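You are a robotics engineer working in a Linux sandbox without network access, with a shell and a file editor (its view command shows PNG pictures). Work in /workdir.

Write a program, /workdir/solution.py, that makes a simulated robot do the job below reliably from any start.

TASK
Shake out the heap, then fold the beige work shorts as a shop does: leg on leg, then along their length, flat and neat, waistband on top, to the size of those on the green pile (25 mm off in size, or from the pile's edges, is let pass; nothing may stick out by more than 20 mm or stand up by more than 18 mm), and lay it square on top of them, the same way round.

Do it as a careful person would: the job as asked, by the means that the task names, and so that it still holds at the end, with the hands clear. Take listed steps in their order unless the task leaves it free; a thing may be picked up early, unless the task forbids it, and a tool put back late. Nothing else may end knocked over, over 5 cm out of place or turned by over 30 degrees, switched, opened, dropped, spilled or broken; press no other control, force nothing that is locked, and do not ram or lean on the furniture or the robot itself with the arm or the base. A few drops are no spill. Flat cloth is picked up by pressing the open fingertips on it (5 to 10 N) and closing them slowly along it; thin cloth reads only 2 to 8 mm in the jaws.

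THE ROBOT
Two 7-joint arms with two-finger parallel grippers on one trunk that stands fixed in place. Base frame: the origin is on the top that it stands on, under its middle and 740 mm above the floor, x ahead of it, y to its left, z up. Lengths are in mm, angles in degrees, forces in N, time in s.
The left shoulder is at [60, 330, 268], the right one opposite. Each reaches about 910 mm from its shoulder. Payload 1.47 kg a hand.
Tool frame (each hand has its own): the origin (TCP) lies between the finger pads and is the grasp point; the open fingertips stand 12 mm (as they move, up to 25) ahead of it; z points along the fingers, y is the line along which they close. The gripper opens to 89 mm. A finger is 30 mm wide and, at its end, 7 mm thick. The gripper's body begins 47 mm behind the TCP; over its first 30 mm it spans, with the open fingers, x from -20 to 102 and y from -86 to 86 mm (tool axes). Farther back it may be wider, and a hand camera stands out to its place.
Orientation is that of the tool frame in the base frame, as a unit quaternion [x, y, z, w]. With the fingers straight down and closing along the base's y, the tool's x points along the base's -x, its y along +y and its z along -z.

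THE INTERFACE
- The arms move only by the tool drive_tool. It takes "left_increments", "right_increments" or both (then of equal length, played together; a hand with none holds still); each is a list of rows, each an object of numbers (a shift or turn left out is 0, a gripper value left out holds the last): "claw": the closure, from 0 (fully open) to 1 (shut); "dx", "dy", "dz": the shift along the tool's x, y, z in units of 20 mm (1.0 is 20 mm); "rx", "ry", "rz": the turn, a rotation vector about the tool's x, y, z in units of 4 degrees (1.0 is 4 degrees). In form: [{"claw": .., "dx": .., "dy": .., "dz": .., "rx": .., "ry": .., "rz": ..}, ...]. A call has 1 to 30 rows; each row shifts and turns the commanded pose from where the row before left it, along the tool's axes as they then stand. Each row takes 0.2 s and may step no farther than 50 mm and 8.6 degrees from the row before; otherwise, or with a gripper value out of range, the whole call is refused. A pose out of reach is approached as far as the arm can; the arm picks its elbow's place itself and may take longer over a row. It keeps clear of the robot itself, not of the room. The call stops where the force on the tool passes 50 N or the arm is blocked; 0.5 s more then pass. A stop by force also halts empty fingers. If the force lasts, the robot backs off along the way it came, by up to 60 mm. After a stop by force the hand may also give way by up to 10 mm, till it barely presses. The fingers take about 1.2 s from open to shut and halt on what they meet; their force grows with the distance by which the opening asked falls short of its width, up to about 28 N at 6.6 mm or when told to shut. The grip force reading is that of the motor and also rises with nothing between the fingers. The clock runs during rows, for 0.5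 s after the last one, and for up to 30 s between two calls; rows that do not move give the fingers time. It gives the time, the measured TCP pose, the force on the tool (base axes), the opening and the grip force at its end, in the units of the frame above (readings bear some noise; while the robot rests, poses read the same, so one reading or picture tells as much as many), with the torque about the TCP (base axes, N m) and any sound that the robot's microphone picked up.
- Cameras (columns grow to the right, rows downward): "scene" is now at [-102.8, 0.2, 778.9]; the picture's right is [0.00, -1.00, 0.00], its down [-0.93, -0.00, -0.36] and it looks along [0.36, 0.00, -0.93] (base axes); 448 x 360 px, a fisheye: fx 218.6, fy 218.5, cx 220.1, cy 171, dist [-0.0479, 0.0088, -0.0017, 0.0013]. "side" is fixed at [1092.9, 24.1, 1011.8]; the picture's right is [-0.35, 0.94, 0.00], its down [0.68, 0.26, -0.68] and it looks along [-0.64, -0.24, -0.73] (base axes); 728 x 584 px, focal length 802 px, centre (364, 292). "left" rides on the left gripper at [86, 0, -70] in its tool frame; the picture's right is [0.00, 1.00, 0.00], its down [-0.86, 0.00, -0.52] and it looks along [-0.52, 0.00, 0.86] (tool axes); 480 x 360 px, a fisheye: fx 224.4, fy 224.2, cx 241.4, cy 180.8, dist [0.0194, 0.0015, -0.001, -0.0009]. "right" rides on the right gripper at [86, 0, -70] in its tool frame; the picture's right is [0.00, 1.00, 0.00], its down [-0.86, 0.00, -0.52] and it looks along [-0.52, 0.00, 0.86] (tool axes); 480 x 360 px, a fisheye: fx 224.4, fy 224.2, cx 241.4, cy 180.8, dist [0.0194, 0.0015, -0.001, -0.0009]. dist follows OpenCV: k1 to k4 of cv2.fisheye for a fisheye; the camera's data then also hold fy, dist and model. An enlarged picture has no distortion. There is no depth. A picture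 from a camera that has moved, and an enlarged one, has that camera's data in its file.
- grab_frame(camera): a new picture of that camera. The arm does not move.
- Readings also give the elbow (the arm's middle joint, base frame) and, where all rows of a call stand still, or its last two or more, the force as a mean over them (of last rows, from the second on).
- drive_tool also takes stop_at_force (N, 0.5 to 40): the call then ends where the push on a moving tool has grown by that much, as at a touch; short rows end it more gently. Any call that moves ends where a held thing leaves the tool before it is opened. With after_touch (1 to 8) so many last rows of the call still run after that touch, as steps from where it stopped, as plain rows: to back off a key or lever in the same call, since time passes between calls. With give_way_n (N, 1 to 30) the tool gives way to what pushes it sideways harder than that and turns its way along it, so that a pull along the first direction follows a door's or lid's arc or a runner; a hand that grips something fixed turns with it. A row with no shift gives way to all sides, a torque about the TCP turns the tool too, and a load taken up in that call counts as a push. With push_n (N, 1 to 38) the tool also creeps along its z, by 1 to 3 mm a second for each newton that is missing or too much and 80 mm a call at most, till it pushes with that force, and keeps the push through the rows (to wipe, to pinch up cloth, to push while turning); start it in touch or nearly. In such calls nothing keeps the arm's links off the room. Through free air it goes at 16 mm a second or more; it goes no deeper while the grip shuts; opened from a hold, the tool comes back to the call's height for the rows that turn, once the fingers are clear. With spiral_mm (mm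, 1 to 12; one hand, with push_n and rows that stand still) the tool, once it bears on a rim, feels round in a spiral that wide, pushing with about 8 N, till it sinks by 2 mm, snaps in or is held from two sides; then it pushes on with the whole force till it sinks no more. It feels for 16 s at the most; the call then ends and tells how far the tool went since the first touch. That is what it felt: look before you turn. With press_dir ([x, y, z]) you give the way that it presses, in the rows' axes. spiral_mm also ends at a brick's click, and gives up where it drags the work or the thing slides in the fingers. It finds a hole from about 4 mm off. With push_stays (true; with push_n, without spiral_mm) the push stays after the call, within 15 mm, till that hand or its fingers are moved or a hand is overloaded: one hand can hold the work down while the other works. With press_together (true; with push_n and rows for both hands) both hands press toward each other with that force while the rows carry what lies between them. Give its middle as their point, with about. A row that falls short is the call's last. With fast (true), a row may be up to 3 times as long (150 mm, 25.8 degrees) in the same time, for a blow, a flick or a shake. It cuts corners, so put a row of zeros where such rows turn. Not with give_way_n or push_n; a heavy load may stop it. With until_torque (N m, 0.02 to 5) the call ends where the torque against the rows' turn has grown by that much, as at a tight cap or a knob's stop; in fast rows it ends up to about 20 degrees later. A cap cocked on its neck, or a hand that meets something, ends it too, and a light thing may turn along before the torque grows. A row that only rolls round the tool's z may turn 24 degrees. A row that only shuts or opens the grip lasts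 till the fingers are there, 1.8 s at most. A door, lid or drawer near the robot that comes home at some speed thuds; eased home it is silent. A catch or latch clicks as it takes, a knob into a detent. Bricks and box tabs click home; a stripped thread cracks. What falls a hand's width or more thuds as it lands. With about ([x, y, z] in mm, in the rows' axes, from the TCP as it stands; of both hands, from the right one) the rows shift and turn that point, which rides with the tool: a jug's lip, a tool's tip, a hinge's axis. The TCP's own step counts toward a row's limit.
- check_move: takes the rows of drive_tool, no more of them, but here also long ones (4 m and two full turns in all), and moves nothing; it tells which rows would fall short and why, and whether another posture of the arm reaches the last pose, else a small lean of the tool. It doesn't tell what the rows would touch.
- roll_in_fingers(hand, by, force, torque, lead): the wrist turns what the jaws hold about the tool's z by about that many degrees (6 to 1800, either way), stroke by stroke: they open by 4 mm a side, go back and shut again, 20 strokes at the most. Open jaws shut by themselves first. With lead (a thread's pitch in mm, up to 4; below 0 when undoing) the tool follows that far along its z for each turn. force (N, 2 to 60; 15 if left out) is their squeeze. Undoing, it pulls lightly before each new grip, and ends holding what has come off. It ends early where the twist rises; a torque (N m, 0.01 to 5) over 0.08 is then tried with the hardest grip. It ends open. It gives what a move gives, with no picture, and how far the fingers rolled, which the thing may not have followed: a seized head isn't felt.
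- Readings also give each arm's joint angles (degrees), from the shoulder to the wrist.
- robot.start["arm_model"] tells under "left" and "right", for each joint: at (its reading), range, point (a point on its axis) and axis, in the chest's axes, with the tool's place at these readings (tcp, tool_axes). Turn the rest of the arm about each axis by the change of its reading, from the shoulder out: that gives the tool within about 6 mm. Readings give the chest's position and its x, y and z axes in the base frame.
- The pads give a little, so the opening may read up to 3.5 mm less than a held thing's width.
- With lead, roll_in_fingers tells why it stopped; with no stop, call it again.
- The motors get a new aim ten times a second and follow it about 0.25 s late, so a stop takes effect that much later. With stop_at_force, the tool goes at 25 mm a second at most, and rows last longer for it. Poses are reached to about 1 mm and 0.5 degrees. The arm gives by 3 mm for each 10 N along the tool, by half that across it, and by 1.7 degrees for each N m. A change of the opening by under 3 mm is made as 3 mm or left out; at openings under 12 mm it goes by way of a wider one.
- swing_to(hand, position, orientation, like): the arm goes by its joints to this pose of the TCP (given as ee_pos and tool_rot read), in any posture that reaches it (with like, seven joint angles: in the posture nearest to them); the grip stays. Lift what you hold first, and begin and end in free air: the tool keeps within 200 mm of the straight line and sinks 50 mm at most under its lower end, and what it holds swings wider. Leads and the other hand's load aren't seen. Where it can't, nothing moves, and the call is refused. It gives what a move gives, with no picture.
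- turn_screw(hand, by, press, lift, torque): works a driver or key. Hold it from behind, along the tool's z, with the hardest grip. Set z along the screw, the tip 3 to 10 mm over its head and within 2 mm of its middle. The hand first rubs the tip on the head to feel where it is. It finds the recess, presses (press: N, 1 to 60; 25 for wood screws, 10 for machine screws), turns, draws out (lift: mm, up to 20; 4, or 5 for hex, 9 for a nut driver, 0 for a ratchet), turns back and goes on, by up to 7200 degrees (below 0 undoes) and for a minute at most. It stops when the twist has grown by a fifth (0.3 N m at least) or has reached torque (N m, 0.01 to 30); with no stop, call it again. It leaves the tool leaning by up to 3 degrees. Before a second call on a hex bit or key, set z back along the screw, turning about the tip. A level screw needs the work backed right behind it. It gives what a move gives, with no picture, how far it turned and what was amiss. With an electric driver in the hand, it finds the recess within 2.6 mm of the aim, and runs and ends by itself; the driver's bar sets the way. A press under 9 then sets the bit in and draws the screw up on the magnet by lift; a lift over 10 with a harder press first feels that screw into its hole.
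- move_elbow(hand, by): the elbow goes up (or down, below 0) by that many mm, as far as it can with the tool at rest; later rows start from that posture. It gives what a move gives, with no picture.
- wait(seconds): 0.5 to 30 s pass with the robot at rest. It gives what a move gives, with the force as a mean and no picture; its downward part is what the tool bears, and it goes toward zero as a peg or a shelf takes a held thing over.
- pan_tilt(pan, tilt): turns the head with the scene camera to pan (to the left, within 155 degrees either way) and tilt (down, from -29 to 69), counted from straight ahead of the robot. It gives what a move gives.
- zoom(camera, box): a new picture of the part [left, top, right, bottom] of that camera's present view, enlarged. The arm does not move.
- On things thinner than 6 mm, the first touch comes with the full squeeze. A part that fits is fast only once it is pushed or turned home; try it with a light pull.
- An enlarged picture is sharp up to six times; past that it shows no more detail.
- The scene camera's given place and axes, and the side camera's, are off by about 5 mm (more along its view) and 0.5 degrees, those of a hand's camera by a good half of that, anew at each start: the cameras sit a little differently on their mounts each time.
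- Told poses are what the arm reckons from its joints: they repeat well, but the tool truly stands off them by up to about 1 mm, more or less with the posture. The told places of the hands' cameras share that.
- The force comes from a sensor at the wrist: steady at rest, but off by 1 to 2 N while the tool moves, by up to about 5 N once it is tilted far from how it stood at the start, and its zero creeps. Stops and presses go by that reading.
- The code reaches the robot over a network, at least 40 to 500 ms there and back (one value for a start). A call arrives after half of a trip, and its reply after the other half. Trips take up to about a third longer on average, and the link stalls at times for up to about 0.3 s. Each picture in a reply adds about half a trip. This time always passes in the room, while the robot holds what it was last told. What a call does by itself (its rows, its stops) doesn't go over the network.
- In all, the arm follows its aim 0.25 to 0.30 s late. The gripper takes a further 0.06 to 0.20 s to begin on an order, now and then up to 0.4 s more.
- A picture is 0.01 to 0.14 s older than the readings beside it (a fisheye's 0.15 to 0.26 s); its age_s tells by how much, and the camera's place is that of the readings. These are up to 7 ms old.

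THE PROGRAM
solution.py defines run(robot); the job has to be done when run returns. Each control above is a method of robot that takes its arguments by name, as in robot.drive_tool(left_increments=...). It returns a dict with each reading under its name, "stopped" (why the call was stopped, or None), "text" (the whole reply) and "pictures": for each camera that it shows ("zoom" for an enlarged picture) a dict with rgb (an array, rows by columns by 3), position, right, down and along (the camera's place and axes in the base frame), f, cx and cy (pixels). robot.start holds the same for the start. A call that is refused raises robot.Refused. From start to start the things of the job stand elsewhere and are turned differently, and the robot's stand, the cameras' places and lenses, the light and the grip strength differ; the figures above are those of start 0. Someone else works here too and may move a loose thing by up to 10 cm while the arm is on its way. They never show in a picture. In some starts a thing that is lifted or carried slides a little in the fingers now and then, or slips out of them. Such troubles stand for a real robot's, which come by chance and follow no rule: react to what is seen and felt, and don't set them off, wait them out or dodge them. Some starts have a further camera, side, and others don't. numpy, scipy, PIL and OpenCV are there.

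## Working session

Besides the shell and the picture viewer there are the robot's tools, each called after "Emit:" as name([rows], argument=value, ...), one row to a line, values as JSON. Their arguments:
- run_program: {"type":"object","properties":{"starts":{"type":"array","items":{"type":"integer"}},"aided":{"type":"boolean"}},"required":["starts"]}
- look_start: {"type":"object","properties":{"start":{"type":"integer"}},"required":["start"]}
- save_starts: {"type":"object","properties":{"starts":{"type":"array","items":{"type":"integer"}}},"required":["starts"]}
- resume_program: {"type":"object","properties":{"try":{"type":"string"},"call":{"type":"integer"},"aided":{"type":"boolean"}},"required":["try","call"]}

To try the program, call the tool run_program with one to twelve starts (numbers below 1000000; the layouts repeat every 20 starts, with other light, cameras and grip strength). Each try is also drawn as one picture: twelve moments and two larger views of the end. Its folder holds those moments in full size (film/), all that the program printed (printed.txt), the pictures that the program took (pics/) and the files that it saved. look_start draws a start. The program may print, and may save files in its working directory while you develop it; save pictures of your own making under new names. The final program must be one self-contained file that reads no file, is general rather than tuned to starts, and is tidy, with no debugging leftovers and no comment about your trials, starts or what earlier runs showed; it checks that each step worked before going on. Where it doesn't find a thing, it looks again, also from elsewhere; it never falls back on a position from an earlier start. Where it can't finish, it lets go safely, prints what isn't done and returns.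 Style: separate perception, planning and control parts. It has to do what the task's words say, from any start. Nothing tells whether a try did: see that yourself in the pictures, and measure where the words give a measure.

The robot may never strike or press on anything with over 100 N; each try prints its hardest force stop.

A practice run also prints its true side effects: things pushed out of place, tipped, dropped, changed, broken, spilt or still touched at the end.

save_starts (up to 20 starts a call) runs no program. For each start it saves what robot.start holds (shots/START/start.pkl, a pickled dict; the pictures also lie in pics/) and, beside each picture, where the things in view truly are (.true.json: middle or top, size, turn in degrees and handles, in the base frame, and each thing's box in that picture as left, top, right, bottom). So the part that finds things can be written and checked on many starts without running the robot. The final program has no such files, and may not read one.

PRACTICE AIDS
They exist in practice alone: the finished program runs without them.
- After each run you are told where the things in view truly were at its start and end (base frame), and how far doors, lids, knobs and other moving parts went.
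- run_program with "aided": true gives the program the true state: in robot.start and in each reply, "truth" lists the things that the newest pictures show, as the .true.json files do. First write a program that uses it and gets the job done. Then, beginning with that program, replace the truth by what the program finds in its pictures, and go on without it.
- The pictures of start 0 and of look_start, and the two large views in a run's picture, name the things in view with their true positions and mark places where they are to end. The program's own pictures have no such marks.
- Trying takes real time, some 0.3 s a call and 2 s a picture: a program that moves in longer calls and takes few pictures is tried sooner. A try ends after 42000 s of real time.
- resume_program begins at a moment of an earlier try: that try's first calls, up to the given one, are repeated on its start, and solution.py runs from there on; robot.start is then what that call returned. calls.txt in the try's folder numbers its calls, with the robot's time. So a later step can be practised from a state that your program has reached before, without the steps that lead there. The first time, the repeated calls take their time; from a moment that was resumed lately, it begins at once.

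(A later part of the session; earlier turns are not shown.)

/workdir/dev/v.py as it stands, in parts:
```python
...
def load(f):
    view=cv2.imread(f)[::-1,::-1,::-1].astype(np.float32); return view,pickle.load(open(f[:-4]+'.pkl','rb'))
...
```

```bash
cd /workdir; cat dev/z_debug.py dev/x_exp.py dev/v.py dev/e.py dev/mock.py; cat tmp/k4.py; cat dev/mk.sh
```

```text
import time, pickle, os
T0=time.time(); LOG=open('log.txt','w'); np.set_printoptions(precision=1,suppress=True,linewidth=250)
START=int(os.getcwd().split('start')[-1]) if 'start' in os.getcwd() else 0
BUDGET=[650]
def log(*a): print(*a,file=LOG,flush=True)
class Out(BaseException): pass
_call=Arms.call
def call(self,name,**k):
    try: st=_call(self,name,**k)
    except Refusal as e: log('REFUSED',name,k.get('hand'),np.round(k.get('position',0)),np.round(k.get('like',0)),e); raise
    log('t=%.1f r=%.0f %s'%(self.state['clock'],time.time()-T0,name[:5]),*['%s%s F%s w%.1f g%.0f m%.0f'%(h[0].upper(),np.round(self.pose(h)).astype(int).tolist(),self.read(h,'contact_force'),self.read(h,'width'),self.read(h,'grasp_force'),self.chains[h].room(self.read(h,'joint angles'))) for h in HANDS],(st or '')[:100],'|',*[self.read(h,'joint angles').round().astype(int).tolist() for h in HANDS],'gap %.0f'%gap(*[self.chains[h].body(self.read(h,'joint angles')) for h in HANDS]))
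    return st
Arms.call=call
def truth(rep,name='beige'):
    t=[t for t in rep.get('truth',[]) or [] if name in t['name']]
    return max(t,key=lambda k:k['centre'][2]) if t else None
LAST={}
def _enlarge(self,hand,box):
    rep=self.robot.zoom(camera=hand,box=box)
    for n in ('beige','green'):
        if truth(rep,n): LAST[n]=truth(rep,n)
    return rep['pictures']['zoom']
Job.enlarge=_enlarge
def brief(t):
    if t: log('   own',np.array(t['own_corners']).astype(int).tolist(),'neck',t['neck'],'open',t['lies_open'],'top',t['top_z'],'corners',np.array(t['corners']).astype(int).tolist())
    return t
NS=[0]
def keep(view,info=None):
    NS[0]+=1; cv2.imwrite('view%02d.png'%NS[0],np.clip(view,0,255).astype(np.uint8)[::-1,::-1,::-1]); pickle.dump(info,open('view%02d.pkl'%NS[0],'wb'))
def note(job,sc,tag):
    t=LAST.pop('beige',None); p=job.pile
    keep(sc.view,dict(t=t,V=tag,edge=job.edge,green=LAST.get('green'),pile=p and p.rim,frame=p and (p.frame.origin,p.frame.angle),corners=[dict(c.__dict__) for c in sc.corners]))
    def lab(c):
        if not t: return ''
        d=np.linalg.norm(np.array(t['own_corners'])[:,:2]-c.tip,axis=1); return 'hhAB'[d.argmin()] if d.min()<26 else '-'
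    log('VIEW',NS[0],tag,'t=%.0f'%job.arms.state['clock'],*(['%s%s w%.0f a%.0f'%(lab(c),c.tip.round().astype(int),c.stitches,c.angle) for c in sc.corners] if tag=='survey' else [])); brief(t)
    if tag=='survey' and job.arms.state['clock']>BUDGET[0]: raise Out()
def peek(job,box=None):
    brief(truth(job.robot.zoom(camera='scene',box=box) if box else job.robot.grab_frame(camera='left')))
_run=run
def run(robot):
    if 'arm_model' not in robot.start: robot.start['arm_model']=pickle.load(open('/workdir/shots/3/start.pkl','rb'))['arm_model']
    robot.pan_tilt(pan=0,tilt=40); vary()
    try: _run(robot)
    except Out: log('OUT OF BUDGET')
def vary():
    global FIRST_BITE,VEER,SHORT
    k=START%20; order=[0,1,2,4,5,7,8,10,11,12,15,19]; i=order.index(k) if k in order else k
    FIRST_BITE=[NIP,SCOOP][i%2]; VEER=[0.,15.,30.][i%3]; BUDGET[0]=420
    log('VARY',FIRST_BITE,VEER)
import sys,pickle,glob; sys.path.insert(0,'/workdir/dev')
src=''.join(open('/workdir/dev/'+f).read() for f in ('a_head.py','b_see.py','c_arms.py','d_job.py')); exec(src)
def load(f):
    view=cv2.imread(f)[::-1,::-1,::-1].astype(np.float32); return view,pickle.load(open(f[:-4]+'.pkl','rb'))
def px(xy): return (int(round(1259-(xy[1]+500))),int(round(759-(xy[0]-40))))
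def sheet(ims,cols,out='/workdir/tmp/m.png'):
    H=max(i.shape[0] for i in ims);W=max(i.shape[1] for i in ims); M=np.zeros(((len(ims)+cols-1)//cols*H,cols*W,3),np.uint8)
    for k,i in enumerate(ims): M[k//cols*H:k//cols*H+i.shape[0],k%cols*W:k%cols*W+i.shape[1]]=i
    cv2.imwrite(out,M)
def scene_of(view):
    global plan_view
    plan_view=lambda *a: view
    return Scene([])
def show(f,box=(120,720,-480,330),scale=.55,extra=None):
    view,info=load(f); im=np.ascontiguousarray(view[::-1,::-1,::-1]).astype(np.uint8); lab=f.split('/')[-2][4:].replace('start','s')+' '+f[-6:-4]
    try:
        sc=scene_of(view)
        for p in sc.rim[::3]: im[px(p)[::-1]]=(0,0,255)
        if extra: lab+=extra(sc,im,info)
        else:
            for c in sc.corners: cv2.line(im,px(c.tip),px(c.tip-20*c.inward),(255,255,255),2)
        cv2.line(im,px((sc.edge,700)),px((sc.edge,-480)),(255,255,0),1)
    except Setback as e: lab+=str(e)
    if info and info.get('t'):
        for j,p in enumerate(info['t']['own_corners']): cv2.circle(im,px(p),7,(0,255,0) if j>1 else (255,0,255),2)
        lab+=' %s o%.2f'%(info.get('V',''),info['t']['lies_open'])
    a,b=px((box[1],box[3])),px((box[0],box[2])); im=cv2.resize(im[a[1]:b[1],a[0]:b[0]],None,fx=scale,fy=scale,interpolation=cv2.INTER_AREA)
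    cv2.putText(im,lab,(4,14),0,.45,(0,255,255),1); return im
if __name__=='__main__':
    cols=int(sys.argv[1]); sheet([show(f,scale=float(sys.argv[2])) for f in sys.argv[3:]],cols)
# e.py tag cols scale run... : views with that tag (last one), cropped round the pile or the lay
import sys; A=sys.argv[1:]; exec(open('/workdir/dev/v.py').read().split("if __name__")[0])
tag,cols,scale=A[0],int(A[1]),float(A[2]); ims=[]
for R in A[3:]:
    fs=[f for f in sorted(glob.glob(R+'/view*.png')) if pickle.load(open(f[:-3]+'pkl','rb'))['V']==tag.rstrip('1')]
    if not fs: continue
    f=fs[0 if tag[-1]=='1' else -1]; v,i=load(f); im=np.ascontiguousarray(v[::-1,::-1,::-1]).astype(np.uint8)
    for p in scene_of(v).rim[::2]: im[px(p)[::-1]]=(255,0,255)
    if tag.startswith('packet'):
        for p in i['pile'][::5]: cv2.circle(im,px(p),1,(0,0,255),-1)
        x,y=px((i['pile'].min(0)+i['pile'].max(0))/2); im=im[y-180:y+190,x-190:x+190]
    else:
        x,y=px((440,100)); im=im[y-280:y+290,x-210:x+210]
    im=cv2.resize(im,None,fx=scale,fy=scale,interpolation=cv2.INTER_AREA)
    cv2.putText(im,R.split('start')[-1]+(' top %d'%i['t']['top_z'] if i['t'] else ''),(4,14),0,.5,(0,255,255),1); ims.append(im)
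sheet(ims,cols)
import sys,pickle,copy,types
src=''.join(open('/workdir/dev/'+f).read() for f in ('a_head.py','b_see.py','c_arms.py','d_job.py')); exec(src)
np.set_printoptions(precision=0,suppress=True,linewidth=220)
S=pickle.load(open('/workdir/shots/3/start.pkl','rb'))
log=lambda *a:(print("   ",*a) if a[0] in ("make_room","refused","pair_room") else None); brief=note=peek=lambda *a:None
class Mock:
    class Refused(Exception): pass
    def __init__(s):
        s.ch={h:Chain(h,S) for h in HANDS}; s.q={h:s.ch[h].best_posture([PARK[h]])[0] for h in HANDS}; s.start=dict(S); s.start.update(s.rep()); s.reset()
    def reset(s): s.worst={h:(999,None) for h in HANDS}; s.miss=(0,None); s.gap=(999,None)
    def rep(s,st=None):
        r=dict(stopped=st,clock=0)
        for h in HANDS:
            t,R,_,_=s.ch[h].forward(s.q[h]); r.update({h+'_ee_pos':t,h+'_tool_rot':Rot.from_matrix(R).as_quat(),h+'_joint angles':s.q[h],h+'_width':3,h+'_grasp_force':28,h+'_contact_force':[0,0,0]})
        return r
    def note(s):
        b={h:s.ch[h].body(s.q[h]) for h in HANDS}; T=[s.ch[h].forward(s.q[h])[0].round().tolist() for h in HANDS]
        g=min(cdist(b['left'][0],b['right'][0]).min()-100,cdist(b['left'][1],b['right'][0]).min()-55,cdist(b['left'][0],b['right'][1]).min()-55,cdist(b['left'][1],b['right'][1]).min()-15)
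        if g<s.gap[0]: s.gap=(round(g),T)
        for h,t in zip(HANDS,T):
            r=s.ch[h].room(s.q[h])
            if r<s.worst[h][0]: s.worst[h]=(round(r),t,s.q[h].round().astype(int).tolist())
    def swing_to(s,hand,position,orientation,like):
        if hand in s.job.arms.holding: print('    swing holding',hand,np.round(position),(np.array(like)-s.q[hand]).round())
        s.q[hand]=np.array(like); s.note(); return s.rep()
    def wait(s,**k): return s.rep()
    def zoom(s,**k): return s.rep()
    def grab_frame(s,**k): return s.rep()
    def drive_tool(s,**k):
        cur={h:list(s.ch[h].forward(s.q[h])[:2]) for h in HANDS}; hs=[h for h in HANDS if h+'_increments' in k]
        for i in range(len(k[hs[0]+'_increments'])):
            for h in hs:
                r=k[h+'_increments'][i]; d=np.array([r.get(n,0) for n in ('dx','dy','dz')])*20; w=np.array([r.get(n,0) for n in ('rx','ry','rz')])*4
                f=3 if k.get('fast') else 1; assert np.linalg.norm(d)<=50*f and np.linalg.norm(w)<=8.6*f,(d,w)
                cur[h][0]=cur[h][0]+cur[h][1]@d; cur[h][1]=cur[h][1]@Rot.from_rotvec(w,degrees=True).as_matrix()
                s.q[h],m=s.ch[h].solve(s.q[h],pose_of(cur[h][0],Rot.from_matrix(cur[h][1]).as_quat(),0),12)
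                if m>s.miss[0]: s.miss=(round(m),h,cur[h][0].round().tolist())
            s.note()
            if 'stop_at_force' in k and len(hs)==1 and cur['left'][0][1]-cur['right'][0][1]>(345 if cur['left'][0][2]>450 else 200) and cur['left'][0][2]>300: return s.rep('as was asked')
        return s.rep()
    def report(s,tag): print(tag,'L',s.worst['left'] if s.worst['left'][0]<25 else s.worst['left'][0],'R',s.worst['right'] if s.worst['right'][0]<25 else s.worst['right'][0],'gap',s.gap if s.gap[0]<30 else s.gap[0],'miss',s.miss if s.miss[0]>1 else 0); s.reset()
def fake_scene(poly,E):
    m=np.zeros(GRID.shape[:2],np.uint8); cv2.fillPoly(m,[(np.array(poly)-ORIGIN)[:,::-1].astype(np.int32)],1); m=(m>0)&(GRID[...,0]<E+10)
    return types.SimpleNamespace(cloth=m,rim=outline(m),edge=E)

def corner(tip,inw,band=1):
    c=Corner.__new__(Corner); Spot.__init__(c,np.array(tip,float),heading(inw)); c.band=band*left_of(c.inward); c.stitches=12; c.angle=93; return c
def make(E,po,ang):
    r=Mock(); j=Job(r); r.job=j; j.edge=E; j.confirm=lambda g:None
    F=Frame(np.array(po,float),ang); rim=np.array([F.place(a,b) for a in (0,270) for b in (0,300)])
    j.pile=types.SimpleNamespace(frame=F,points=rim,rim=rim,extent=F.extent(rim)); return r,j
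def attempt(r,tag,f):
    try: f()
    except Setback as e: tag+=' SETBACK %s'%e
    r.report(tag)
def goto(j,hand,place): j.park(other(hand)); j.arms.rise([hand]); j.arms.begin(hand,[viewpoint(place)])

exec(open('/workdir/dev/mock.py').read())
L=pickle.load(open('/workdir/tmp/lays.pkl','rb'))
for k in map(int,sys.argv[1:]):
    E,po,ang,B,inw=L[k]; print('==',k,L[k])
    r,j=make(E,po,ang); a=j.arms
    attempt(r,'look',lambda:(goto(j,'right',LOOKOUTS[0]),goto(j,'left',j.pile.points.mean(0))))
    attempt(r,'first',lambda:j.take_one_end(types.SimpleNamespace(corners=[corner(B-11*heading(inw),inw)])))
    h=j.anchor; H=a.pose(h); print('  ',h,H,a.read(h,'joint angles'))
    goto(j,other(h),LOOKOUTS[0]); A=corner((510,10),-175) if h=='left' else corner((320,-45),-20)
    attempt(r,'second',lambda:j.take_other_end(types.SimpleNamespace(corners=[A],points=np.array([[450,-50]]))))
    goto(j,'right',LOOKOUTS[0]); e=j.ends; c=(e['left'][1]+e['right'][1])/2; x=e['left'][0]-10
    half=[(0,186),(130,240),(440,285),(466,20),(277,0)]
    sc=fake_scene([(x+p,c+q) for p,q in half]+[(x+p,c-q) for p,q in half[::-1]],E); sc.corners=[corner((x,c-186),33),corner((x,c+186),-33)]
    lay=Lay(sc,e); print('   flat',lay.is_flat(),x,c,lay.hips)
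    attempt(r,'both',lambda:j.take_both_ends(lay)); goto(j,'right',LOOKOUTS[0])
    hv=fake_scene([(x+p,c+q) for p,q in half]+[(x,c)],E)
    j.find_pile=lambda g:goto(j,'left',g.mean(0)); j.look=lambda h,pl,kind:(goto(j,h,pl[0]),(hv,0))[1]
    attempt(r,'F1',lambda:j.fold_leg_on_leg(lay))
    attempt(r,'F2',lambda:j.fold_onto_pile(lay,hv))
    attempt(r,'pat',lambda:(goto(j,'left',j.pile.points.mean(0)),j.pat_flat(j.pile),goto(j,'left',j.pile.points.mean(0)),j.clear_away()))
#!/bin/bash
cd /workdir/dev; cat a_head.py b_see.py c_arms.py d_job.py z_debug.py ${1:-x_exp.py} > ../solution.py; python3 -m pyflakes ../solution.py 2>/dev/null | head; python3 -c "import ast;ast.parse(open('../solution.py').read())"
```

```bash
cd /workdir; python3 dev/v.py 4 .42 runs/031_start2/view*.png runs/031_start19/view*.png; cp tmp/m.png tmp/m1.png; grep -E "^(VARY|VIEW|first|second|far ends|trail|span|lay|SETBACK|MISS|REFUSED|make_room)" runs/031_start2/log.txt | cut -c1-260; echo; grep -E "^(VARY|VIEW|first|second|far ends|trail|span|lay|SETBACK|MISS|REFUSED|make_room)" runs/031_start19/log.txt | cut -c1-260
```

```text
VARY Bite(opening=32.0, inset=11.0, sweep=0.0, tilt=0.0) 30.0
VIEW 1 survey t=10 B[ 230 -302] w7 a91 -[ 324 -409] w1 a123 -[ 443 -352] w20 a122 -[ 475 -218] w2 a118 -[ 439 -174] w1 a98 h[ 367 -142] w2 a121 A[ 240 -152] w0 a126 -[ 203 -222] w10 a118
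first left [ 241.1 -299.8] 103.58211287402389 13.5821128740239 [-43.1  11.9  30.6  35.6  57.1   5.1]
trail left 1
VIEW 2 survey t=69 -[ 356 -208] w1 a120 -[ 568 -278] w4 a96
far ends [  -inf -103.3]
trail left 2
VIEW 3 survey t=94 -[ 348 -181] w1 a125 -[ 562 -312] w8 a113 A[477  37] w5 a109
far ends [  -inf -121.6  -16.4]
second right [465.8  35.6] 98.88612571668187
span 284.624912558621
SETBACK the hands do not hold the ends of the waistband
make_room right -687.2889173180841 -332.44751818716543
SETBACK the right arm has no room for its move
trail left 3
SETBACK the left hand has lost the shorts
VIEW 4 survey t=163 -[274 -94] w35 a116 -[ 429 -274] w6 a113 -[ 554 -151] w1 a120 -[514 -17] w2 a107 B[312 199] w3 a30
first right [283.8 -89.4] 113.71028329613944 23.710283296139416 [10.2  5.2 43.5 48.5 61.6 66.6]
trail right 1
VIEW 5 survey t=207 B[ 275 -104] w26 a111
far ends [-2.]
second left [ 285.4 -106.4] -102.69388821395233
make_room right 7.825782530455399 19.62393086097714
span 261.1544522701625
SETBACK the hands do not hold the ends of the waistband
make_room left -297.2513631296718 -271.25614898724416
SETBACK the left arm has no room for its move
trail right 2
make_room right 14.479607646209217 67.73045400157616
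VIEW 6 survey t=260 -[ 280 -148] w50 a139
far ends [-49.1]
trail right 3
VIEW 7 survey t=289 -[468 114] w1 a136 -[427 159] w2 a87 -[335 147] w2 a83
far ends [-89.5  -inf  -inf]
trail right 4
make_room right -24.0 42.99098903904587
make_room right 13.955210361239551 30.72644321082106
VIEW 8 survey t=327
far ends []
trail right 5
SETBACK the right hand has lost the shorts
VIEW 9 survey t=345 B[ 292 -241] w16 a96 -[ 555 -156] w3 a110 h[529  98] w3 a98
first left [ 302.4 -236.1] -64.53454662852954 25.465453371470446 [-5.7 -6.7 41.2 36.2 85.9 68.9]
trail left 1
VIEW 10 survey t=391 -[ 385 -256] w2 a125 -[ 504 -287] w1 a97 A[568   4] w11 a82
far ends [-inf -inf  5.5]
second right [557.2   5.3] 84.64728243574729
span 349.1655478688583
VIEW 11 survey t=444 A[ 209 -216] w46 a114 -[551 185] w1 a39 -[447 189] w0 a77 -[392 204] w0 a87 B[209 149] w33 a102

VARY Bite(opening=32.0, inset=10.0, sweep=10.0, tilt=5.0) 30.0
VIEW 1 survey t=10 -[ 184 -191] w7 a117 B[ 232 -259] w8 a90 -[ 340 -324] w0 a128 -[ 444 -238] w17 a116 -[ 441 -111] w0 a115 -[394 -80] w4 a104 -[348 -77] w1 a131 A[ 200 -115] w0 a122
first left [ 240.6 -254.1] -241.13238533958764 28.867614660412357 [21.3 26.3 23.5 24.5 54.8 -3.3]
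trail left 1
VIEW 2 survey t=77 -[ 331 -203] w1 a121 -[ 501 -322] w1 a134 h[ 548 -305] w2 a93 A[475   5] w2 a107
far ends [  -inf   -inf -105.7   -8.3]
second right [465.3   3. ] 103.70182579250672
MISS [('right', Bite(opening=32.0, inset=10.0, sweep=10.0, tilt=5.0))]
make_room right 13.06648926739578 61.59169079358773
make_room right -49.25803789422662 25.74829893811598
span 270.07758207396125
SETBACK the hands do not hold the ends of the waistband
make_room right -1125.1287604544025 -324.86957349079574
SETBACK the right arm has no room for its move
trail left 2
VIEW 3 survey t=172 h[ 371 -174] w2 a106 -[ 449 -270] w1 a136 -[ 561 -263] w1 a95 -[505  -5] w5 a88
far ends [ -inf  -inf -91.5   2.3]
second right [495.4  -5.7] 93.18071864450576
span 315.93278025825805
VIEW 4 survey t=227 A[ 251 -210] w3 a114 B[232 119] w50 a114
lay [232.  119.3] [ 250.6 -210.5] 330.3680436714228 [241.2 -33.6] 0.2390649880271809 10.164536 466.77854188599133
first right [241.4 116.2] -108.48464926557293 -18.48464926557292 [  5.1  14.5 121.7 128.7]
trail right 1
make_room right 10.480393161549387 66.219956773187
VIEW 5 survey t=286 h[492 140] w2 a91 -[312  66] w0 a105
far ends [ -inf -31.7]
trail right 2
make_room right -144.48347318488607 56.57654193531789
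VIEW 6 survey t=318 -[567 -29] w1 a118 h[490 136] w1 a95 -[304 103] w1 a118
far ends [ -inf  -inf -65.3]
trail right 3
VIEW 7 survey t=351 -[ 538 -287] w43 a113 -[568 194] w1 a111 -[508 178] w0 a117 -[374  70] w2 a95
far ends [-51.7  -inf  -inf  -inf]
trail right 4
make_room right -4.684253682697545 45.98529238489323
make_room right 14.507881320934302 31.57150079356967
VIEW 8 survey t=391 -[535 128] w1 a130 h[500 144] w0 a95 -[370  51] w6 a135
far ends [ -inf -75.3 -49.3]
trail right 5
VIEW 9 survey t=425 -[ 553 -222] w11 a125 h[515 225] w0 a92 -[345  26] w1 a98
```

View /workdir/tmp/m1.png

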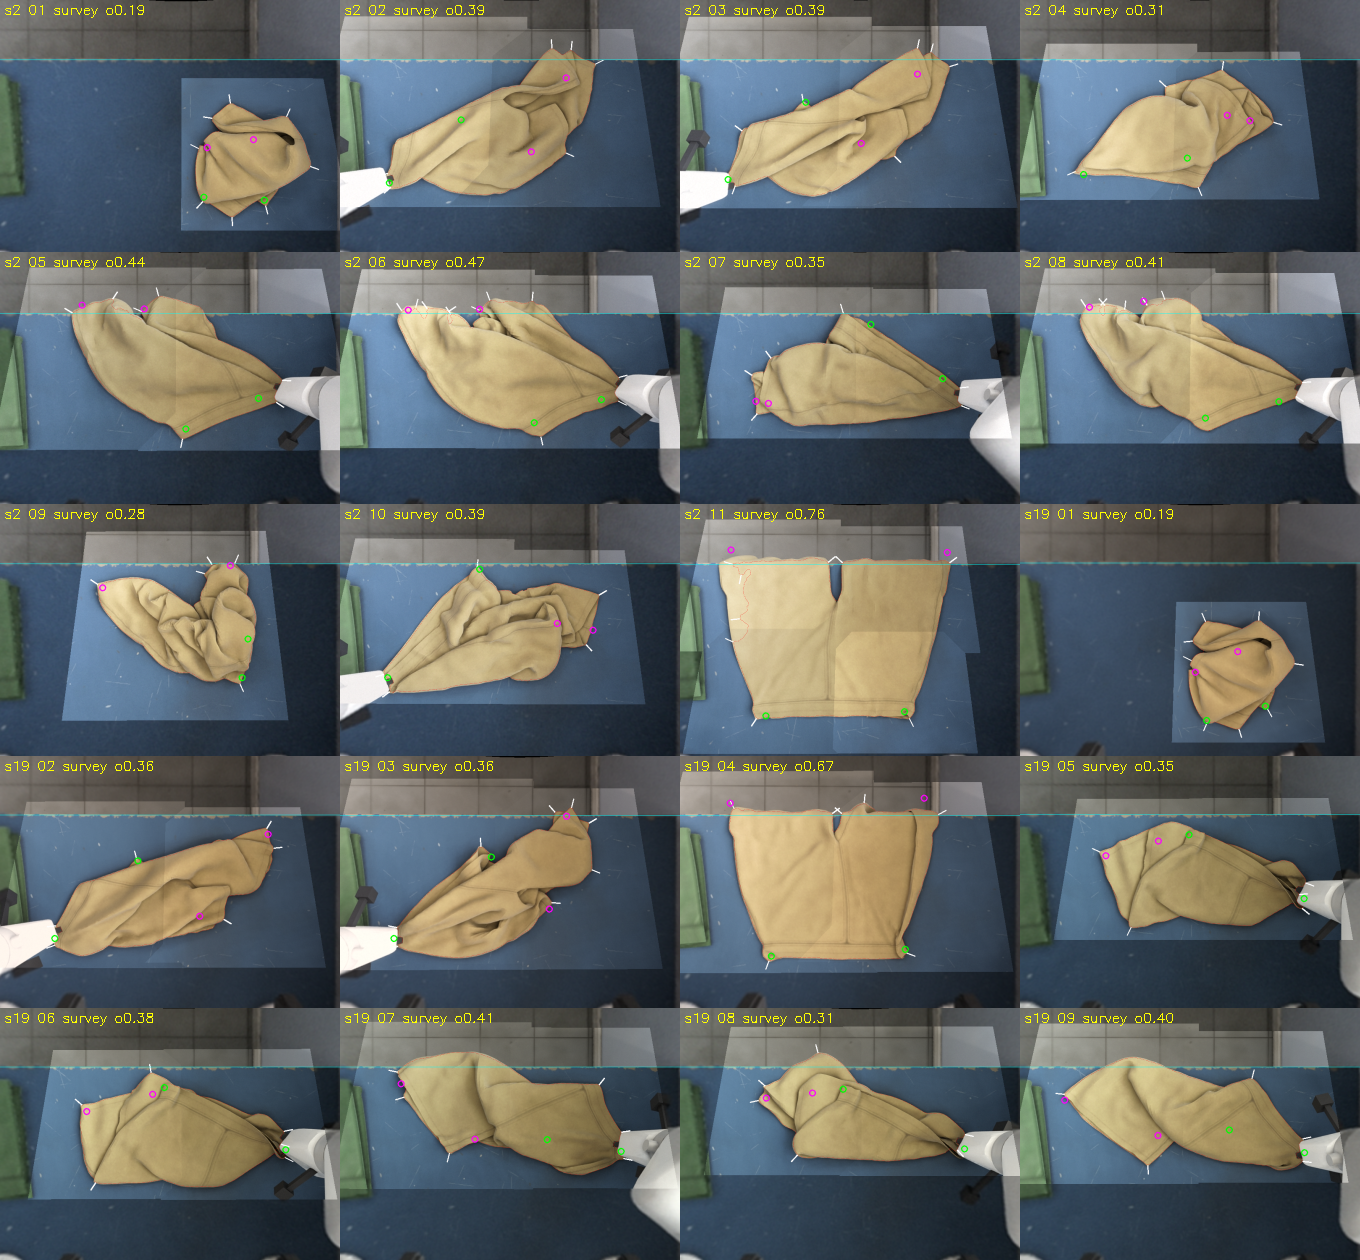

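```bash
cd /workdir; python3 dev/v.py 4 .42 runs/031_start11/view*.png runs/031_start12/view*.png  runs/031_start15/view*.png; cp tmp/m.png tmp/m1.png; for s in 11 12 15 1; do echo == $s; grep -E "^(VARY|VIEW|first|second|far ends|trail|span|lay|SETBACK|MISS|REFUSED|make_room)" runs/031_start$s/log.txt | cut -c1-230; done
```

```text
== 11
VARY Bite(opening=32.0, inset=11.0, sweep=0.0, tilt=0.0) 30.0
VIEW 1 survey t=10 -[ 312 -283] w1 a115 -[ 448 -285] w17 a114 -[ 519 -177] w5 a116 -[ 499 -126] w1 a99 h[468 -95] w2 a126 A[328 -34] w0 a125 -[268 -86] w10 a115 B[ 265 -169] w11 a93
first left [ 275.6 -170.2] 82.19049678303861 -7.809503216961356 [11.6 27.6 33.4 28.4 68.9 67.9]
trail left 1
VIEW 2 survey t=69 -[ 586 -286] w6 a101 -[ 608 -204] w4 a121 -[ 612 -143] w1 a83 A[463  40] w8 a107
far ends [-108.9  -97.8  -61.7  -18.6]
trail left 2
VIEW 3 survey t=95 -[ 335 -147] w1 a134 -[ 388 -197] w1 a131 -[ 589 -279] w4 a107 h[ 603 -237] w1 a122 A[505  40] w12 a108 -[442 146] w17 a110
far ends [  -inf   -inf -110.4 -113.7   -0.2  -53.2]
second right [493.8  39.4] 91.0214782771568
span 344.9062902037615
VIEW 4 survey t=152 A[ 212 -206] w42 a118 B[227 132] w50 a114
lay [226.8 131.8] [ 212.5 -205.7] 337.7955100164144 [219.8 -33. ] -2.4298159764728524 5.309831 508.7396234416271
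first left [236.3 126.3] -120.17487380097991 -30.174873800979913 [117.1  80.1 127.   69. ]
trail left 1
VIEW 5 survey t=206 -[283 -27] w4 a126 A[ 313 -135] w46 a118 h[ 516 -237] w0 a112 -[ 610 -165] w1 a92
far ends [ -inf  -inf  -inf -68.1]
trail left 2
VIEW 6 survey t=236 A[ 285 -104] w50 a112
far ends [-inf]
trail left 3
VIEW 7 survey t=264 -[269 -27] w43 a123 h[ 603 -317] w1 a96 -[589 -61] w6 a130 -[558  33] w0 a124
far ends [-26.6  -inf  -inf  -inf]
trail left 4
VIEW 8 survey t=294 -[ 393 -219] w3 a128 h[ 449 -240] w3 a114 -[ 489 -208] w1 a123 -[524 -74] w0 a132
far ends [ -inf  -inf -71.2 -32.7]
trail left 5
VIEW 9 survey t=326 -[296 -31] w28 a129 -[ 575 -299] w1 a120 -[565  65] w2 a126
far ends [ -32.6 -127.9   -inf]
VIEW 10 survey t=338 -[296 -31] w26 a127 -[ 576 -299] w0 a119 -[565  64] w2 a129 B[300 231] w13 a85
first right [304.1 220.6] 202.36510608871868 -67.63489391128124 [-121.   -32.    17.8   22.8   72.9   73.9]
trail right 1
make_room right 16.771167834852008 16.694916280394466
make_room right -44.66383684167863 57.96195924601129
REFUSED swing_to right [408. -92. 720.] [ -41.  -20.   38.   60.   41.   96. -147.] swing_to was refused: it found no way there; nothing moved
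SETBACK the right arm has no room for its move
trail right 2
make_room right 15.449047603618396 58.74443617530757
REFUSED swing_to right [ 394. -101.  720.] [ -45.  -26.   36.   62.   42.   97. -150.] swing_to was refused: it found no way there; nothing moved
make_room right -47.16034004937046 56.95584029956791
VIEW 11 survey t=397 h[595 133] w2 a97 -[477  80] w5 a92 -[391  34] w2 a106
far ends [ -inf -40.  -14.2]
second left [398.8  26.7] -133.94818606970173
span 423.13617010378147
SETBACK the hands do not hold the ends of the waistband
make_room left -28.02407966225875 -17.406219652608215
SETBACK the left arm has no room for its move
trail right 3
make_room right 18.090596160470056 42.049189644574824
VIEW 12 survey t=457 -[ 554 -235] w43 a136 -[569 -98] w1 a136 h[493 220] w1 a121 -[447 210] w1 a124 -[288 -68] w0 a138
== 12
VARY Bite(opening=32.0, inset=10.0, sweep=10.0, tilt=5.0) 0.0
VIEW 1 survey t=10 -[ 254 -241] w8 a115 B[ 301 -310] w11 a94 -[ 418 -387] w4 a124 -[ 520 -304] w17 a125 -[ 516 -168] w5 a116 -[ 469 -135] w0 a99 -[ 425 -131] w1 a127 A[ 274 -162] w0 a129
first left [ 309.8 -305.6] -241.5763093037449 28.42369069625511 [ -4.2 -45.8  29.2  -3.9  69.   44. ]
make_room left 10.708285895438067 -7.880527985755236
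trail left 1
VIEW 2 survey t=71 -[ 288 -111] w13 a120 h[ 550 -324] w3 a93 A[488  29] w21 a100
far ends [  -inf -119.     2.4]
second right [478.8  25.5] 113.11997768044978
span 335.7633195940056
make_room left -2.576923101643388 58.19140596160173
REFUSED swing_to left [306. 153.  50.] [ 81. -11. -47. 159. -16.  34. -62.] swing_to was refused: it found no way there; nothing moved
make_room left -23.024634014108187 42.798476162870784
SETBACK stopped (left hand): the force on the tool passed its limit at 231 N (the readings are from after the stop); the commanded pose is now the measured one
SETBACK stopped in row 4 (left hand): the held thing left the tool; the commanded pose is now the measured one
VIEW 3 survey t=136 A[ 182 -163] w38 a91 B[170 208] w30 a95
lay [170.1 208.2] [ 181.5 -162.7] 371.12453004258435 [175.8  24.7] -0.2317282325225989 21.487194 507.24258638175166
MISS [('right', Bite(opening=32.0, inset=10.0, sweep=10.0, tilt=5.0))]
MISS [('right', Bite(opening=36.0, inset=24.0, sweep=0.0, tilt=0.0))]
MISS [('right', Bite(opening=36.0, inset=24.0, sweep=0.0, tilt=0.0))]
SETBACK the cloth does not come up between the fingers
trail left 2
VIEW 4 survey t=257 A[ 304 -138] w49 a103 h[ 338 -172] w0 a118 -[ 443 -210] w1 a116 B[270 224] w6 a61
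first right [ 311.6 -132. ] 126.82391768005903 36.823917680059076 [-19.1 -24.1  18.7  56.7 100.6 105.6]
trail right 1
VIEW 5 survey t=298 -[511 233] w0 a137 -[ 263 -135] w50 a126
far ends [-inf -26.]
trail right 2
VIEW 6 survey t=324 -[ 264 -139] w50 a132 -[572 129] w4 a136 -[540 218] w2 a133
far ends [-32.7  -inf  -inf]
trail right 3
VIEW 7 survey t=354 -[ 356 -122] w0 a129 -[544  68] w0 a111 -[510 126] w0 a100 h[428 180] w2 a104 -[393 180] w1 a114 -[353 145] w3 a109 h[329   3] w3 a111
far ends [ -inf -51.6  -inf  -inf  -inf  -inf  -inf]
trail right 4
make_room right 18.68038395092799 43.67643499412651
VIEW 8 survey t=387 -[550 213] w2 a133 -[ 293 -126] w50 a117
far ends [ -inf -19.9]
trail right 5
make_room right -143.15431355224257 41.365019636872375
VIEW 9 survey t=420 -[558  16] w2 a114 -[454 147] w0 a117 -[416 149] w0 a120 -[376 127] w0 a108 -[364  93] w0 a126 -[330 112] w1 a90
far ends [-33.6 -85.2  -inf  -inf  -inf  -inf]
VIEW 10 survey t=434 A[ 371 -367] w5 a82 -[564  21] w2 a119 -[459 155] w0 a115 -[422 156] w8 a115 -[380 134] w1 a108 -[368  99] w1 a121 -[360  90] w5 a109 -[336 119] w4 a77
== 15
VARY Bite(opening=32.0, inset=11.0, sweep=0.0, tilt=0.0) 15.0
VIEW 1 survey t=10 B[ 206 -231] w6 a91 -[ 294 -330] w2 a124 -[ 417 -277] w17 a116 -[ 452 -152] w1 a117 -[ 415 -107] w1 a100 h[372 -91] w2 a129 A[219 -82] w1 a126 -[ 180 -150] w12 a117
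first left [ 216.6 -228.7] 101.07146568257036 11.07146568257036 [21.8 22.8 30.1 25.1 51.3  3.8]
trail left 1
VIEW 2 survey t=69 -[254  -7] w0 a123 -[250 -32] w0 a24 -[ 359 -212] w0 a131 -[ 552 -310] w8 a98 A[455  45] w21 a103 -[339  22] w0 a70 -[330  40] w0 a122 -[239  22] w0 a99
far ends [  -inf   -inf   -inf -110.8  -14.7   -inf   -inf   -inf]
second right [444.2  42.9] 102.04036003340593
MISS [('right', Bite(opening=32.0, inset=11.0, sweep=0.0, tilt=0.0))]
make_room right -64.40863460519427 35.2914342914392
span 327.13868451073483
make_room right -23.238316327690313 51.82883547595242
VIEW 3 survey t=154 A[ 213 -217] w1 a131 -[430  29] w1 a98 -[287  25] w1 a87 -[261  40] w35 a133 -[292 169] w0 a15 B[205 144] w43 a93 A[ 196 -195] w50 a136
lay [205.3 143.9] [ 196.4 -194.6] 338.571335239497 [200.7 -31.3] -1.5142758778071936 197.49101 308.3613445308303
first left [214.1 137.2] -127.3392339363887 -37.339233936388695 [ 35.   40.   37.6  42.6 172.  126. ]
trail left 1
VIEW 4 survey t=214 -[370  33] w3 a119 -[339  17] w0 a6 -[286 -26] w2 a54 -[ 417 -329] w1 a97 -[ 473 -312] w7 a84 -[ 507 -236] w1 a112 A[532 -50] w2 a102 -[501  12] w20 a125 -[451  23] w3 a141 -[470  60] w12 a13
far ends [ -inf  -inf  -inf  -inf  -inf -77.2   1.2  -9.8 -54.  -18.7]
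second right [521.3 -46.3] 71.72265096834744
span 344.55749970033224
VIEW 5 survey t=273 -[515  99] w0 a39 -[465  46] w0 a5 -[421  48] w0 a26 -[287 182] w14 a70 B[209 172] w17 a84 -[ 182 -176] w23 a139
lay [209.5 171.5] [ 182.4 -175.5] 348.1219703135381 [194.9 -14. ] -4.970990784536056 126.272705 320.56760977573964
span 345.0489211602382
VIEW 6 survey t=340 A[ 202 -219] w48 a96 -[427  34] w0 a97 -[272 175] w31 a63 B[204 163] w22 a97
lay [203.8 162.6] [ 202.2 -218.6] 381.1874961125241 [204.1 -40. ] 5.265049199785253 189.86058 326.5386494168756
span 373.3878098362413
VIEW 7 survey t=410 A[ 202 -208] w28 a100 -[547  28] w0 a130 -[284 193] w14 a42 B[206 175] w23 a86
lay [205.6 175.4] [ 201.7 -207.7] 383.186093632942 [204.6 -28.1] 4.419578643567547 184.33226 312.1777138416144
span 365.4211439884727
VIEW 8 survey t=486 A[ 200 -208] w33 a106 -[548  31] w0 a115 -[305  24] w7 a105 -[282 193] w4 a44 B[199 174] w29 a87
== 1
VARY Bite(opening=32.0, inset=10.0, sweep=10.0, tilt=5.0) 15.0
VIEW 1 survey t=10 B[ 236 -281] w9 a92 -[ 322 -392] w0 a121 -[ 445 -344] w15 a121 -[ 484 -215] w0 a118 -[ 450 -169] w2 a99 A[ 256 -133] w0 a128 -[ 214 -199] w8 a117
first left [ 245.4 -279.7] 99.03233355493012 9.032333554930137 [-61.2   2.8  32.8  27.8  54.3   1.1]
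trail left 1
VIEW 2 survey t=68 h[ 527 -307] w1 a92 A[472  43] w8 a107
far ends [-107.9  -15.6]
second right [461.9  43.8] 82.56794036872634
make_room right -61.989089825032124 36.54747941145456
span 334.27478498612516
make_room right -28.80270004896255 51.89511666529768
VIEW 3 survey t=137 A[ 190 -186] w36 a103 -[196 163] w50 a113
lay [195.7 162.8] [ 189.9 -186. ] 348.8249410126609 [192.9  -3.6] -0.9590447766206154 10.098889 512.9017465331507
VIEW 4 half t=205
span 202.8794431604223
VIEW 5 packet t=257
VIEW 6 packet t=336
```

View /workdir/tmp/m1.png

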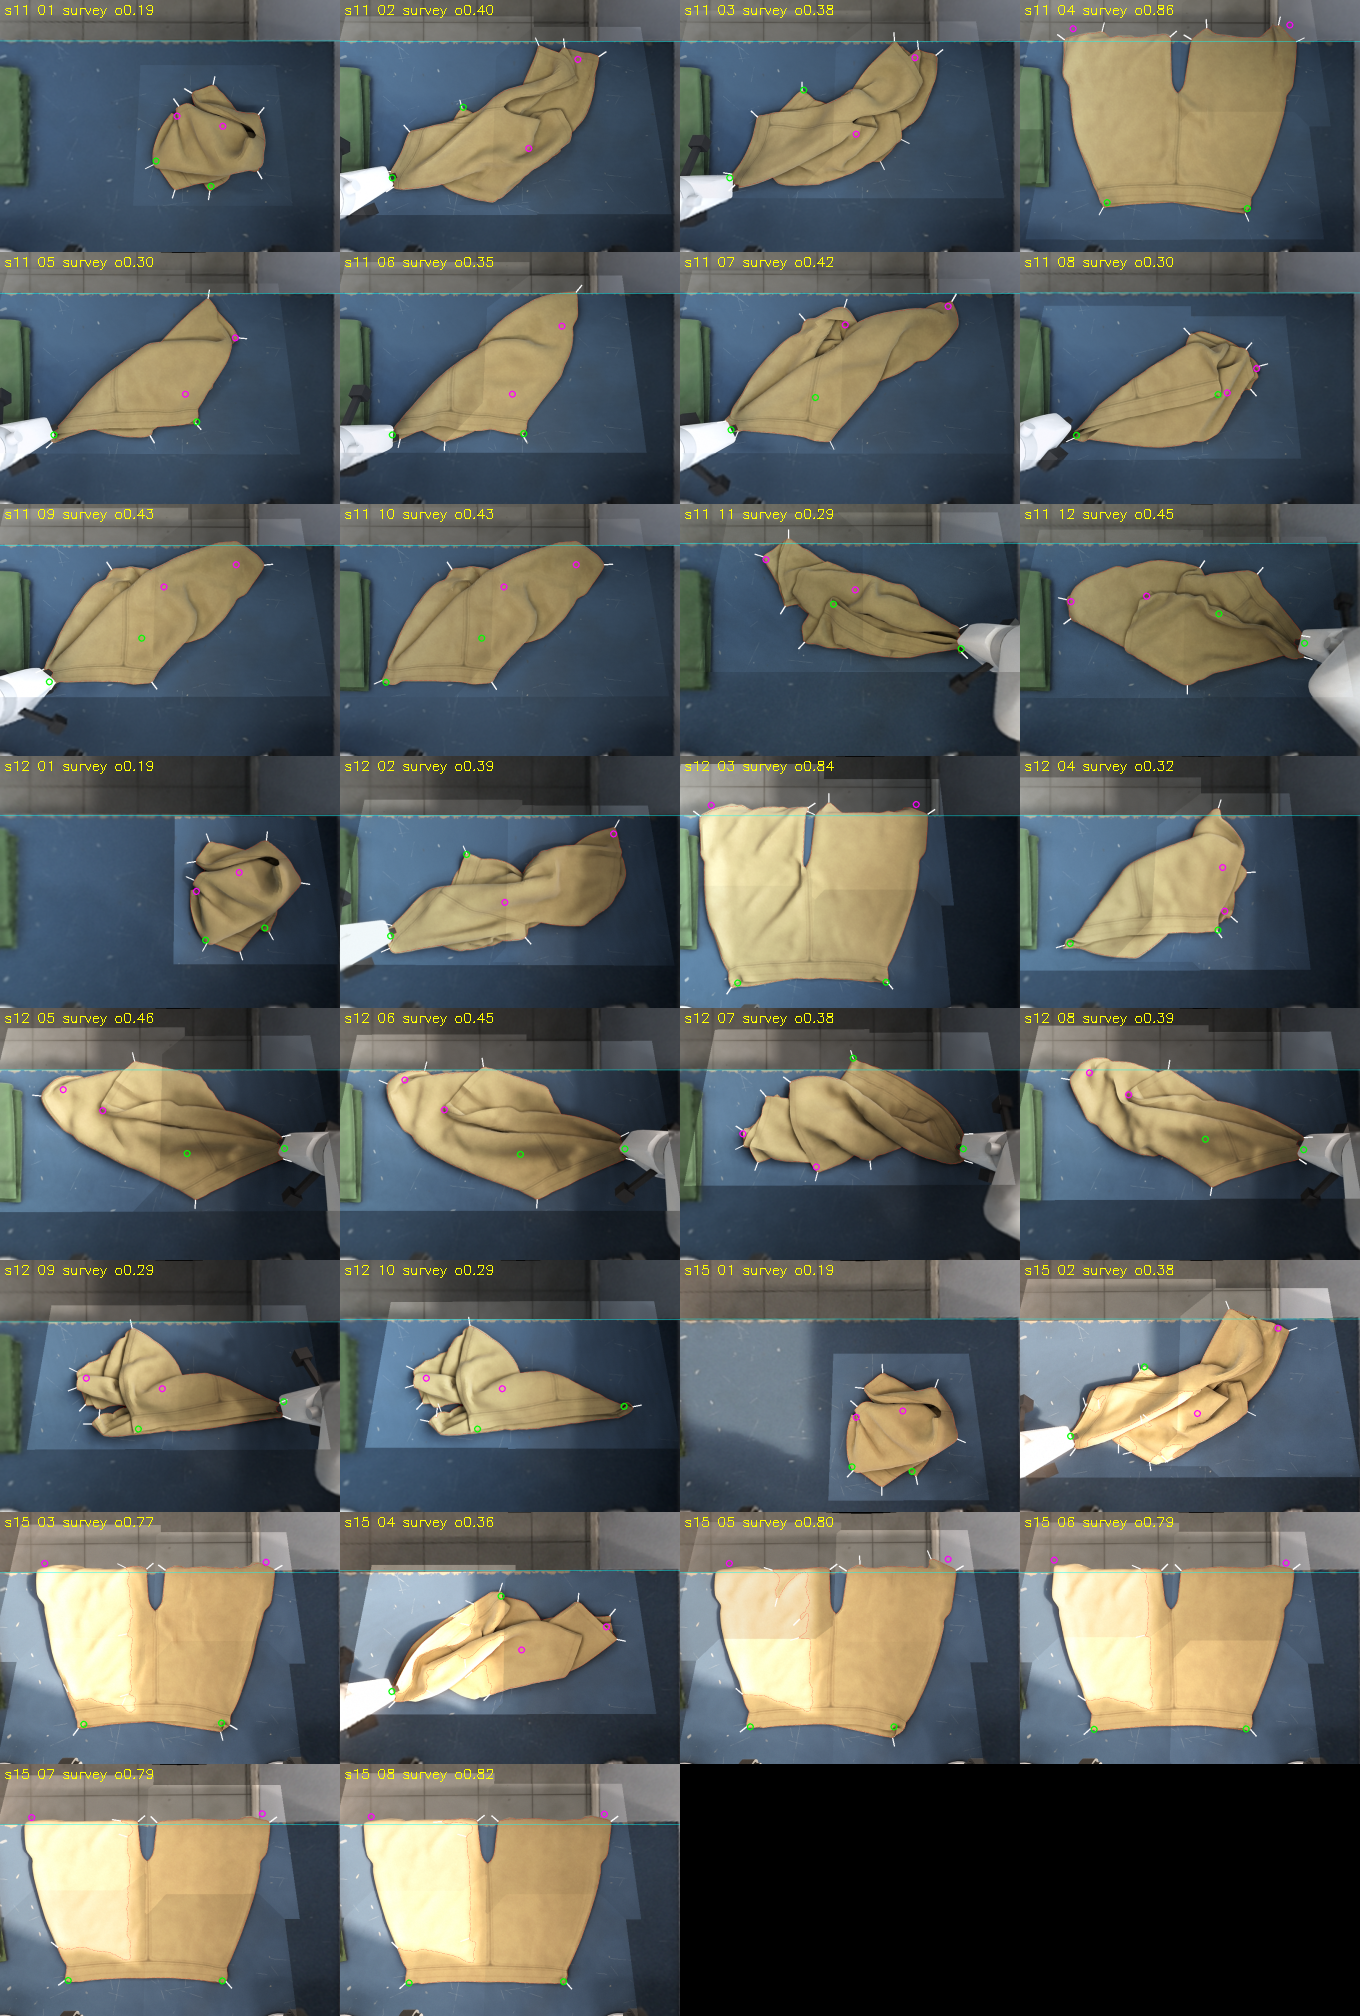

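```bash
cd /workdir; python3 dev/v.py 4 .42 $(for s in 0 4 5 7 8 10 1; do echo runs/031_start$s/view02.png runs/031_start$s/view03.png; done); cp tmp/m.png tmp/m1.png; for s in 0 4 5 7 8 10; do echo == $s; grep -E "^(first|second|far ends|trail|span|lay|SETBACK|MISS|REFUSED|make_room)" runs/031_start$s/log.txt | cut -c1-200; done; python3 -c "
import pickle;L=pickle.load(open('tmp/lays.pkl','rb'))
for k in L: print(k,L[k])"
```

```text
== 0
first right [ 308.8 -190.1] 90.95286552672025 0.9528655267202738 [27.5 25.5 35.7 30.7 72.4 77.4]
trail right 1
far ends [  -inf -145.6    9.8]
second left [326.2 -44.8] -109.71870939133686
span 345.9077168858338
lay [195.4 163.1] [ 205.  -188.9] 352.1157358322329 [200.2 -12.9] 2.55730953038632 4.5532904 514.0492447885993
span 201.95932259362274
== 4
first right [ 419.8 -286.5] 94.46701163543764 4.467011635437669 [-78.1  26.7 -20.4  44.6  51.5  68.5]
trail right 1
far ends [  -inf   -inf -138.5 -125.1    6.3]
second left [337.1 -77.7] -109.62111116334597
span 338.093724690006
lay [204.3 164.2] [ 201.  -194.5] 358.69499629655115 [202.6 -25.1] -0.5327681210344366 6.327045 517.3739841395711
span 198.54227294618084
== 5
first right [ 382.7 -229.6] 74.48637332885778 -15.513626671142232 [-16.5  51.5 -45.1  52.9  60.2  65.2]
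trail right 1
far ends [  -inf   -inf -132.9 -127.5    1. ]
second left [326.  -45.2] -136.23309778542006
span 359.56002177356197
lay [202.2 168.1] [ 200.5 -192.3] 360.3981819675514 [201.4 -20.1] 0.21932527077082398 6.690244 521.154946541189
span 201.2047651222273
== 7
first right [ 365.1 -320.9] 121.19343137074173 31.193431370741717 [-91.1  11.9  46.9  51.9  40.   69. ]
trail right 1
far ends [-89.3 -95.7 -61.2   4.4]
second left [326.4 -90.7] -143.56890210753957
span 350.3545810333982
lay [239.8 101.2] [ 233.9 -258.8] 360.06639606691124 [236.8 -80.8] -0.9421379908058896 5.582575 514.0489518679483
span 195.33924369816987
== 8
first right [ 372.5 -222.9] 97.71845082733313 7.718450827333099 [-30.   43.   44.4  52.4  57.2  62.2]
trail right 1
far ends [  -inf   -inf -126.8 -122.6    0.5]
second left [335.9 -70.3] -134.06163869057627
span 353.4327270272709
lay [229.8 138. ] [ 225.4 -221.7] 359.67397090652133 [227.6 -47.8] -0.1968600056640355 4.917125 514.2461322451452
MISS [('right', Bite(opening=32.0, inset=11.0, sweep=0.0, tilt=0.0))]
span 201.66292451000083
== 10
first right [ 369.7 -310.3] 118.86512024063774 28.865120240637754 [35.7 40.7 20.8 46.8 46.8 69.8]
trail right 1
far ends [-127.2  -98.1    9.5]
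second left [346.2 -62.6] -128.21205162093017
span 336.051257548834
lay [202.6 163.6] [ 202.1 -190.6] 354.24978695876183 [202.4 -25.5] 0.4080421907412699 4.9443154 516.1821003741136
span 203.2124410714484
0 (np.float64(674.0), (313.0, 339.8), 1.5, (307.8, -191.2), 1.8208854598450237)
1 (np.float64(577.0), (226.3, 308.5), -7.0, (244.5, -281.3), 8.001182730027562)
2 (np.float64(580.0), (258.9, 270.2), 3.0, (240.2, -301.1), 12.824221052440903)
4 (np.float64(679.0), (339.1, 324.9), 6.0, (420.8, -288.9), 5.622721356546215)
5 (np.float64(677.0), (344.4, 312.3), -1.0, (382.8, -230.4), -15.640261494405113)
7 (np.float64(670.0), (336.3, 228.5), 1.0, (365.6, -322.1), 30.961359251394555)
8 (np.float64(671.0), (361.6, 257.3), 2.0, (372.0, -223.6), 7.593821999757568)
10 (np.float64(682.0), (336.4, 314.3), 1.0, (370.4, -311.5), 28.825580750798142)
11 (np.float64(625.0), (279.6, 266.6), -1.0, (274.8, -171.0), -7.340077513090649)
12 (np.float64(580.0), (262.7, 289.7), -1.0, (309.6, -306.9), 27.088168072198464)
15 (np.float64(582.0), (255.8, 324.3), 9.0, (215.1, -229.6), 10.883045986788613)
19 (np.float64(581.0), (270.4, 260.2), 5.5, (240.1, -254.7), 28.850815186450422)
```

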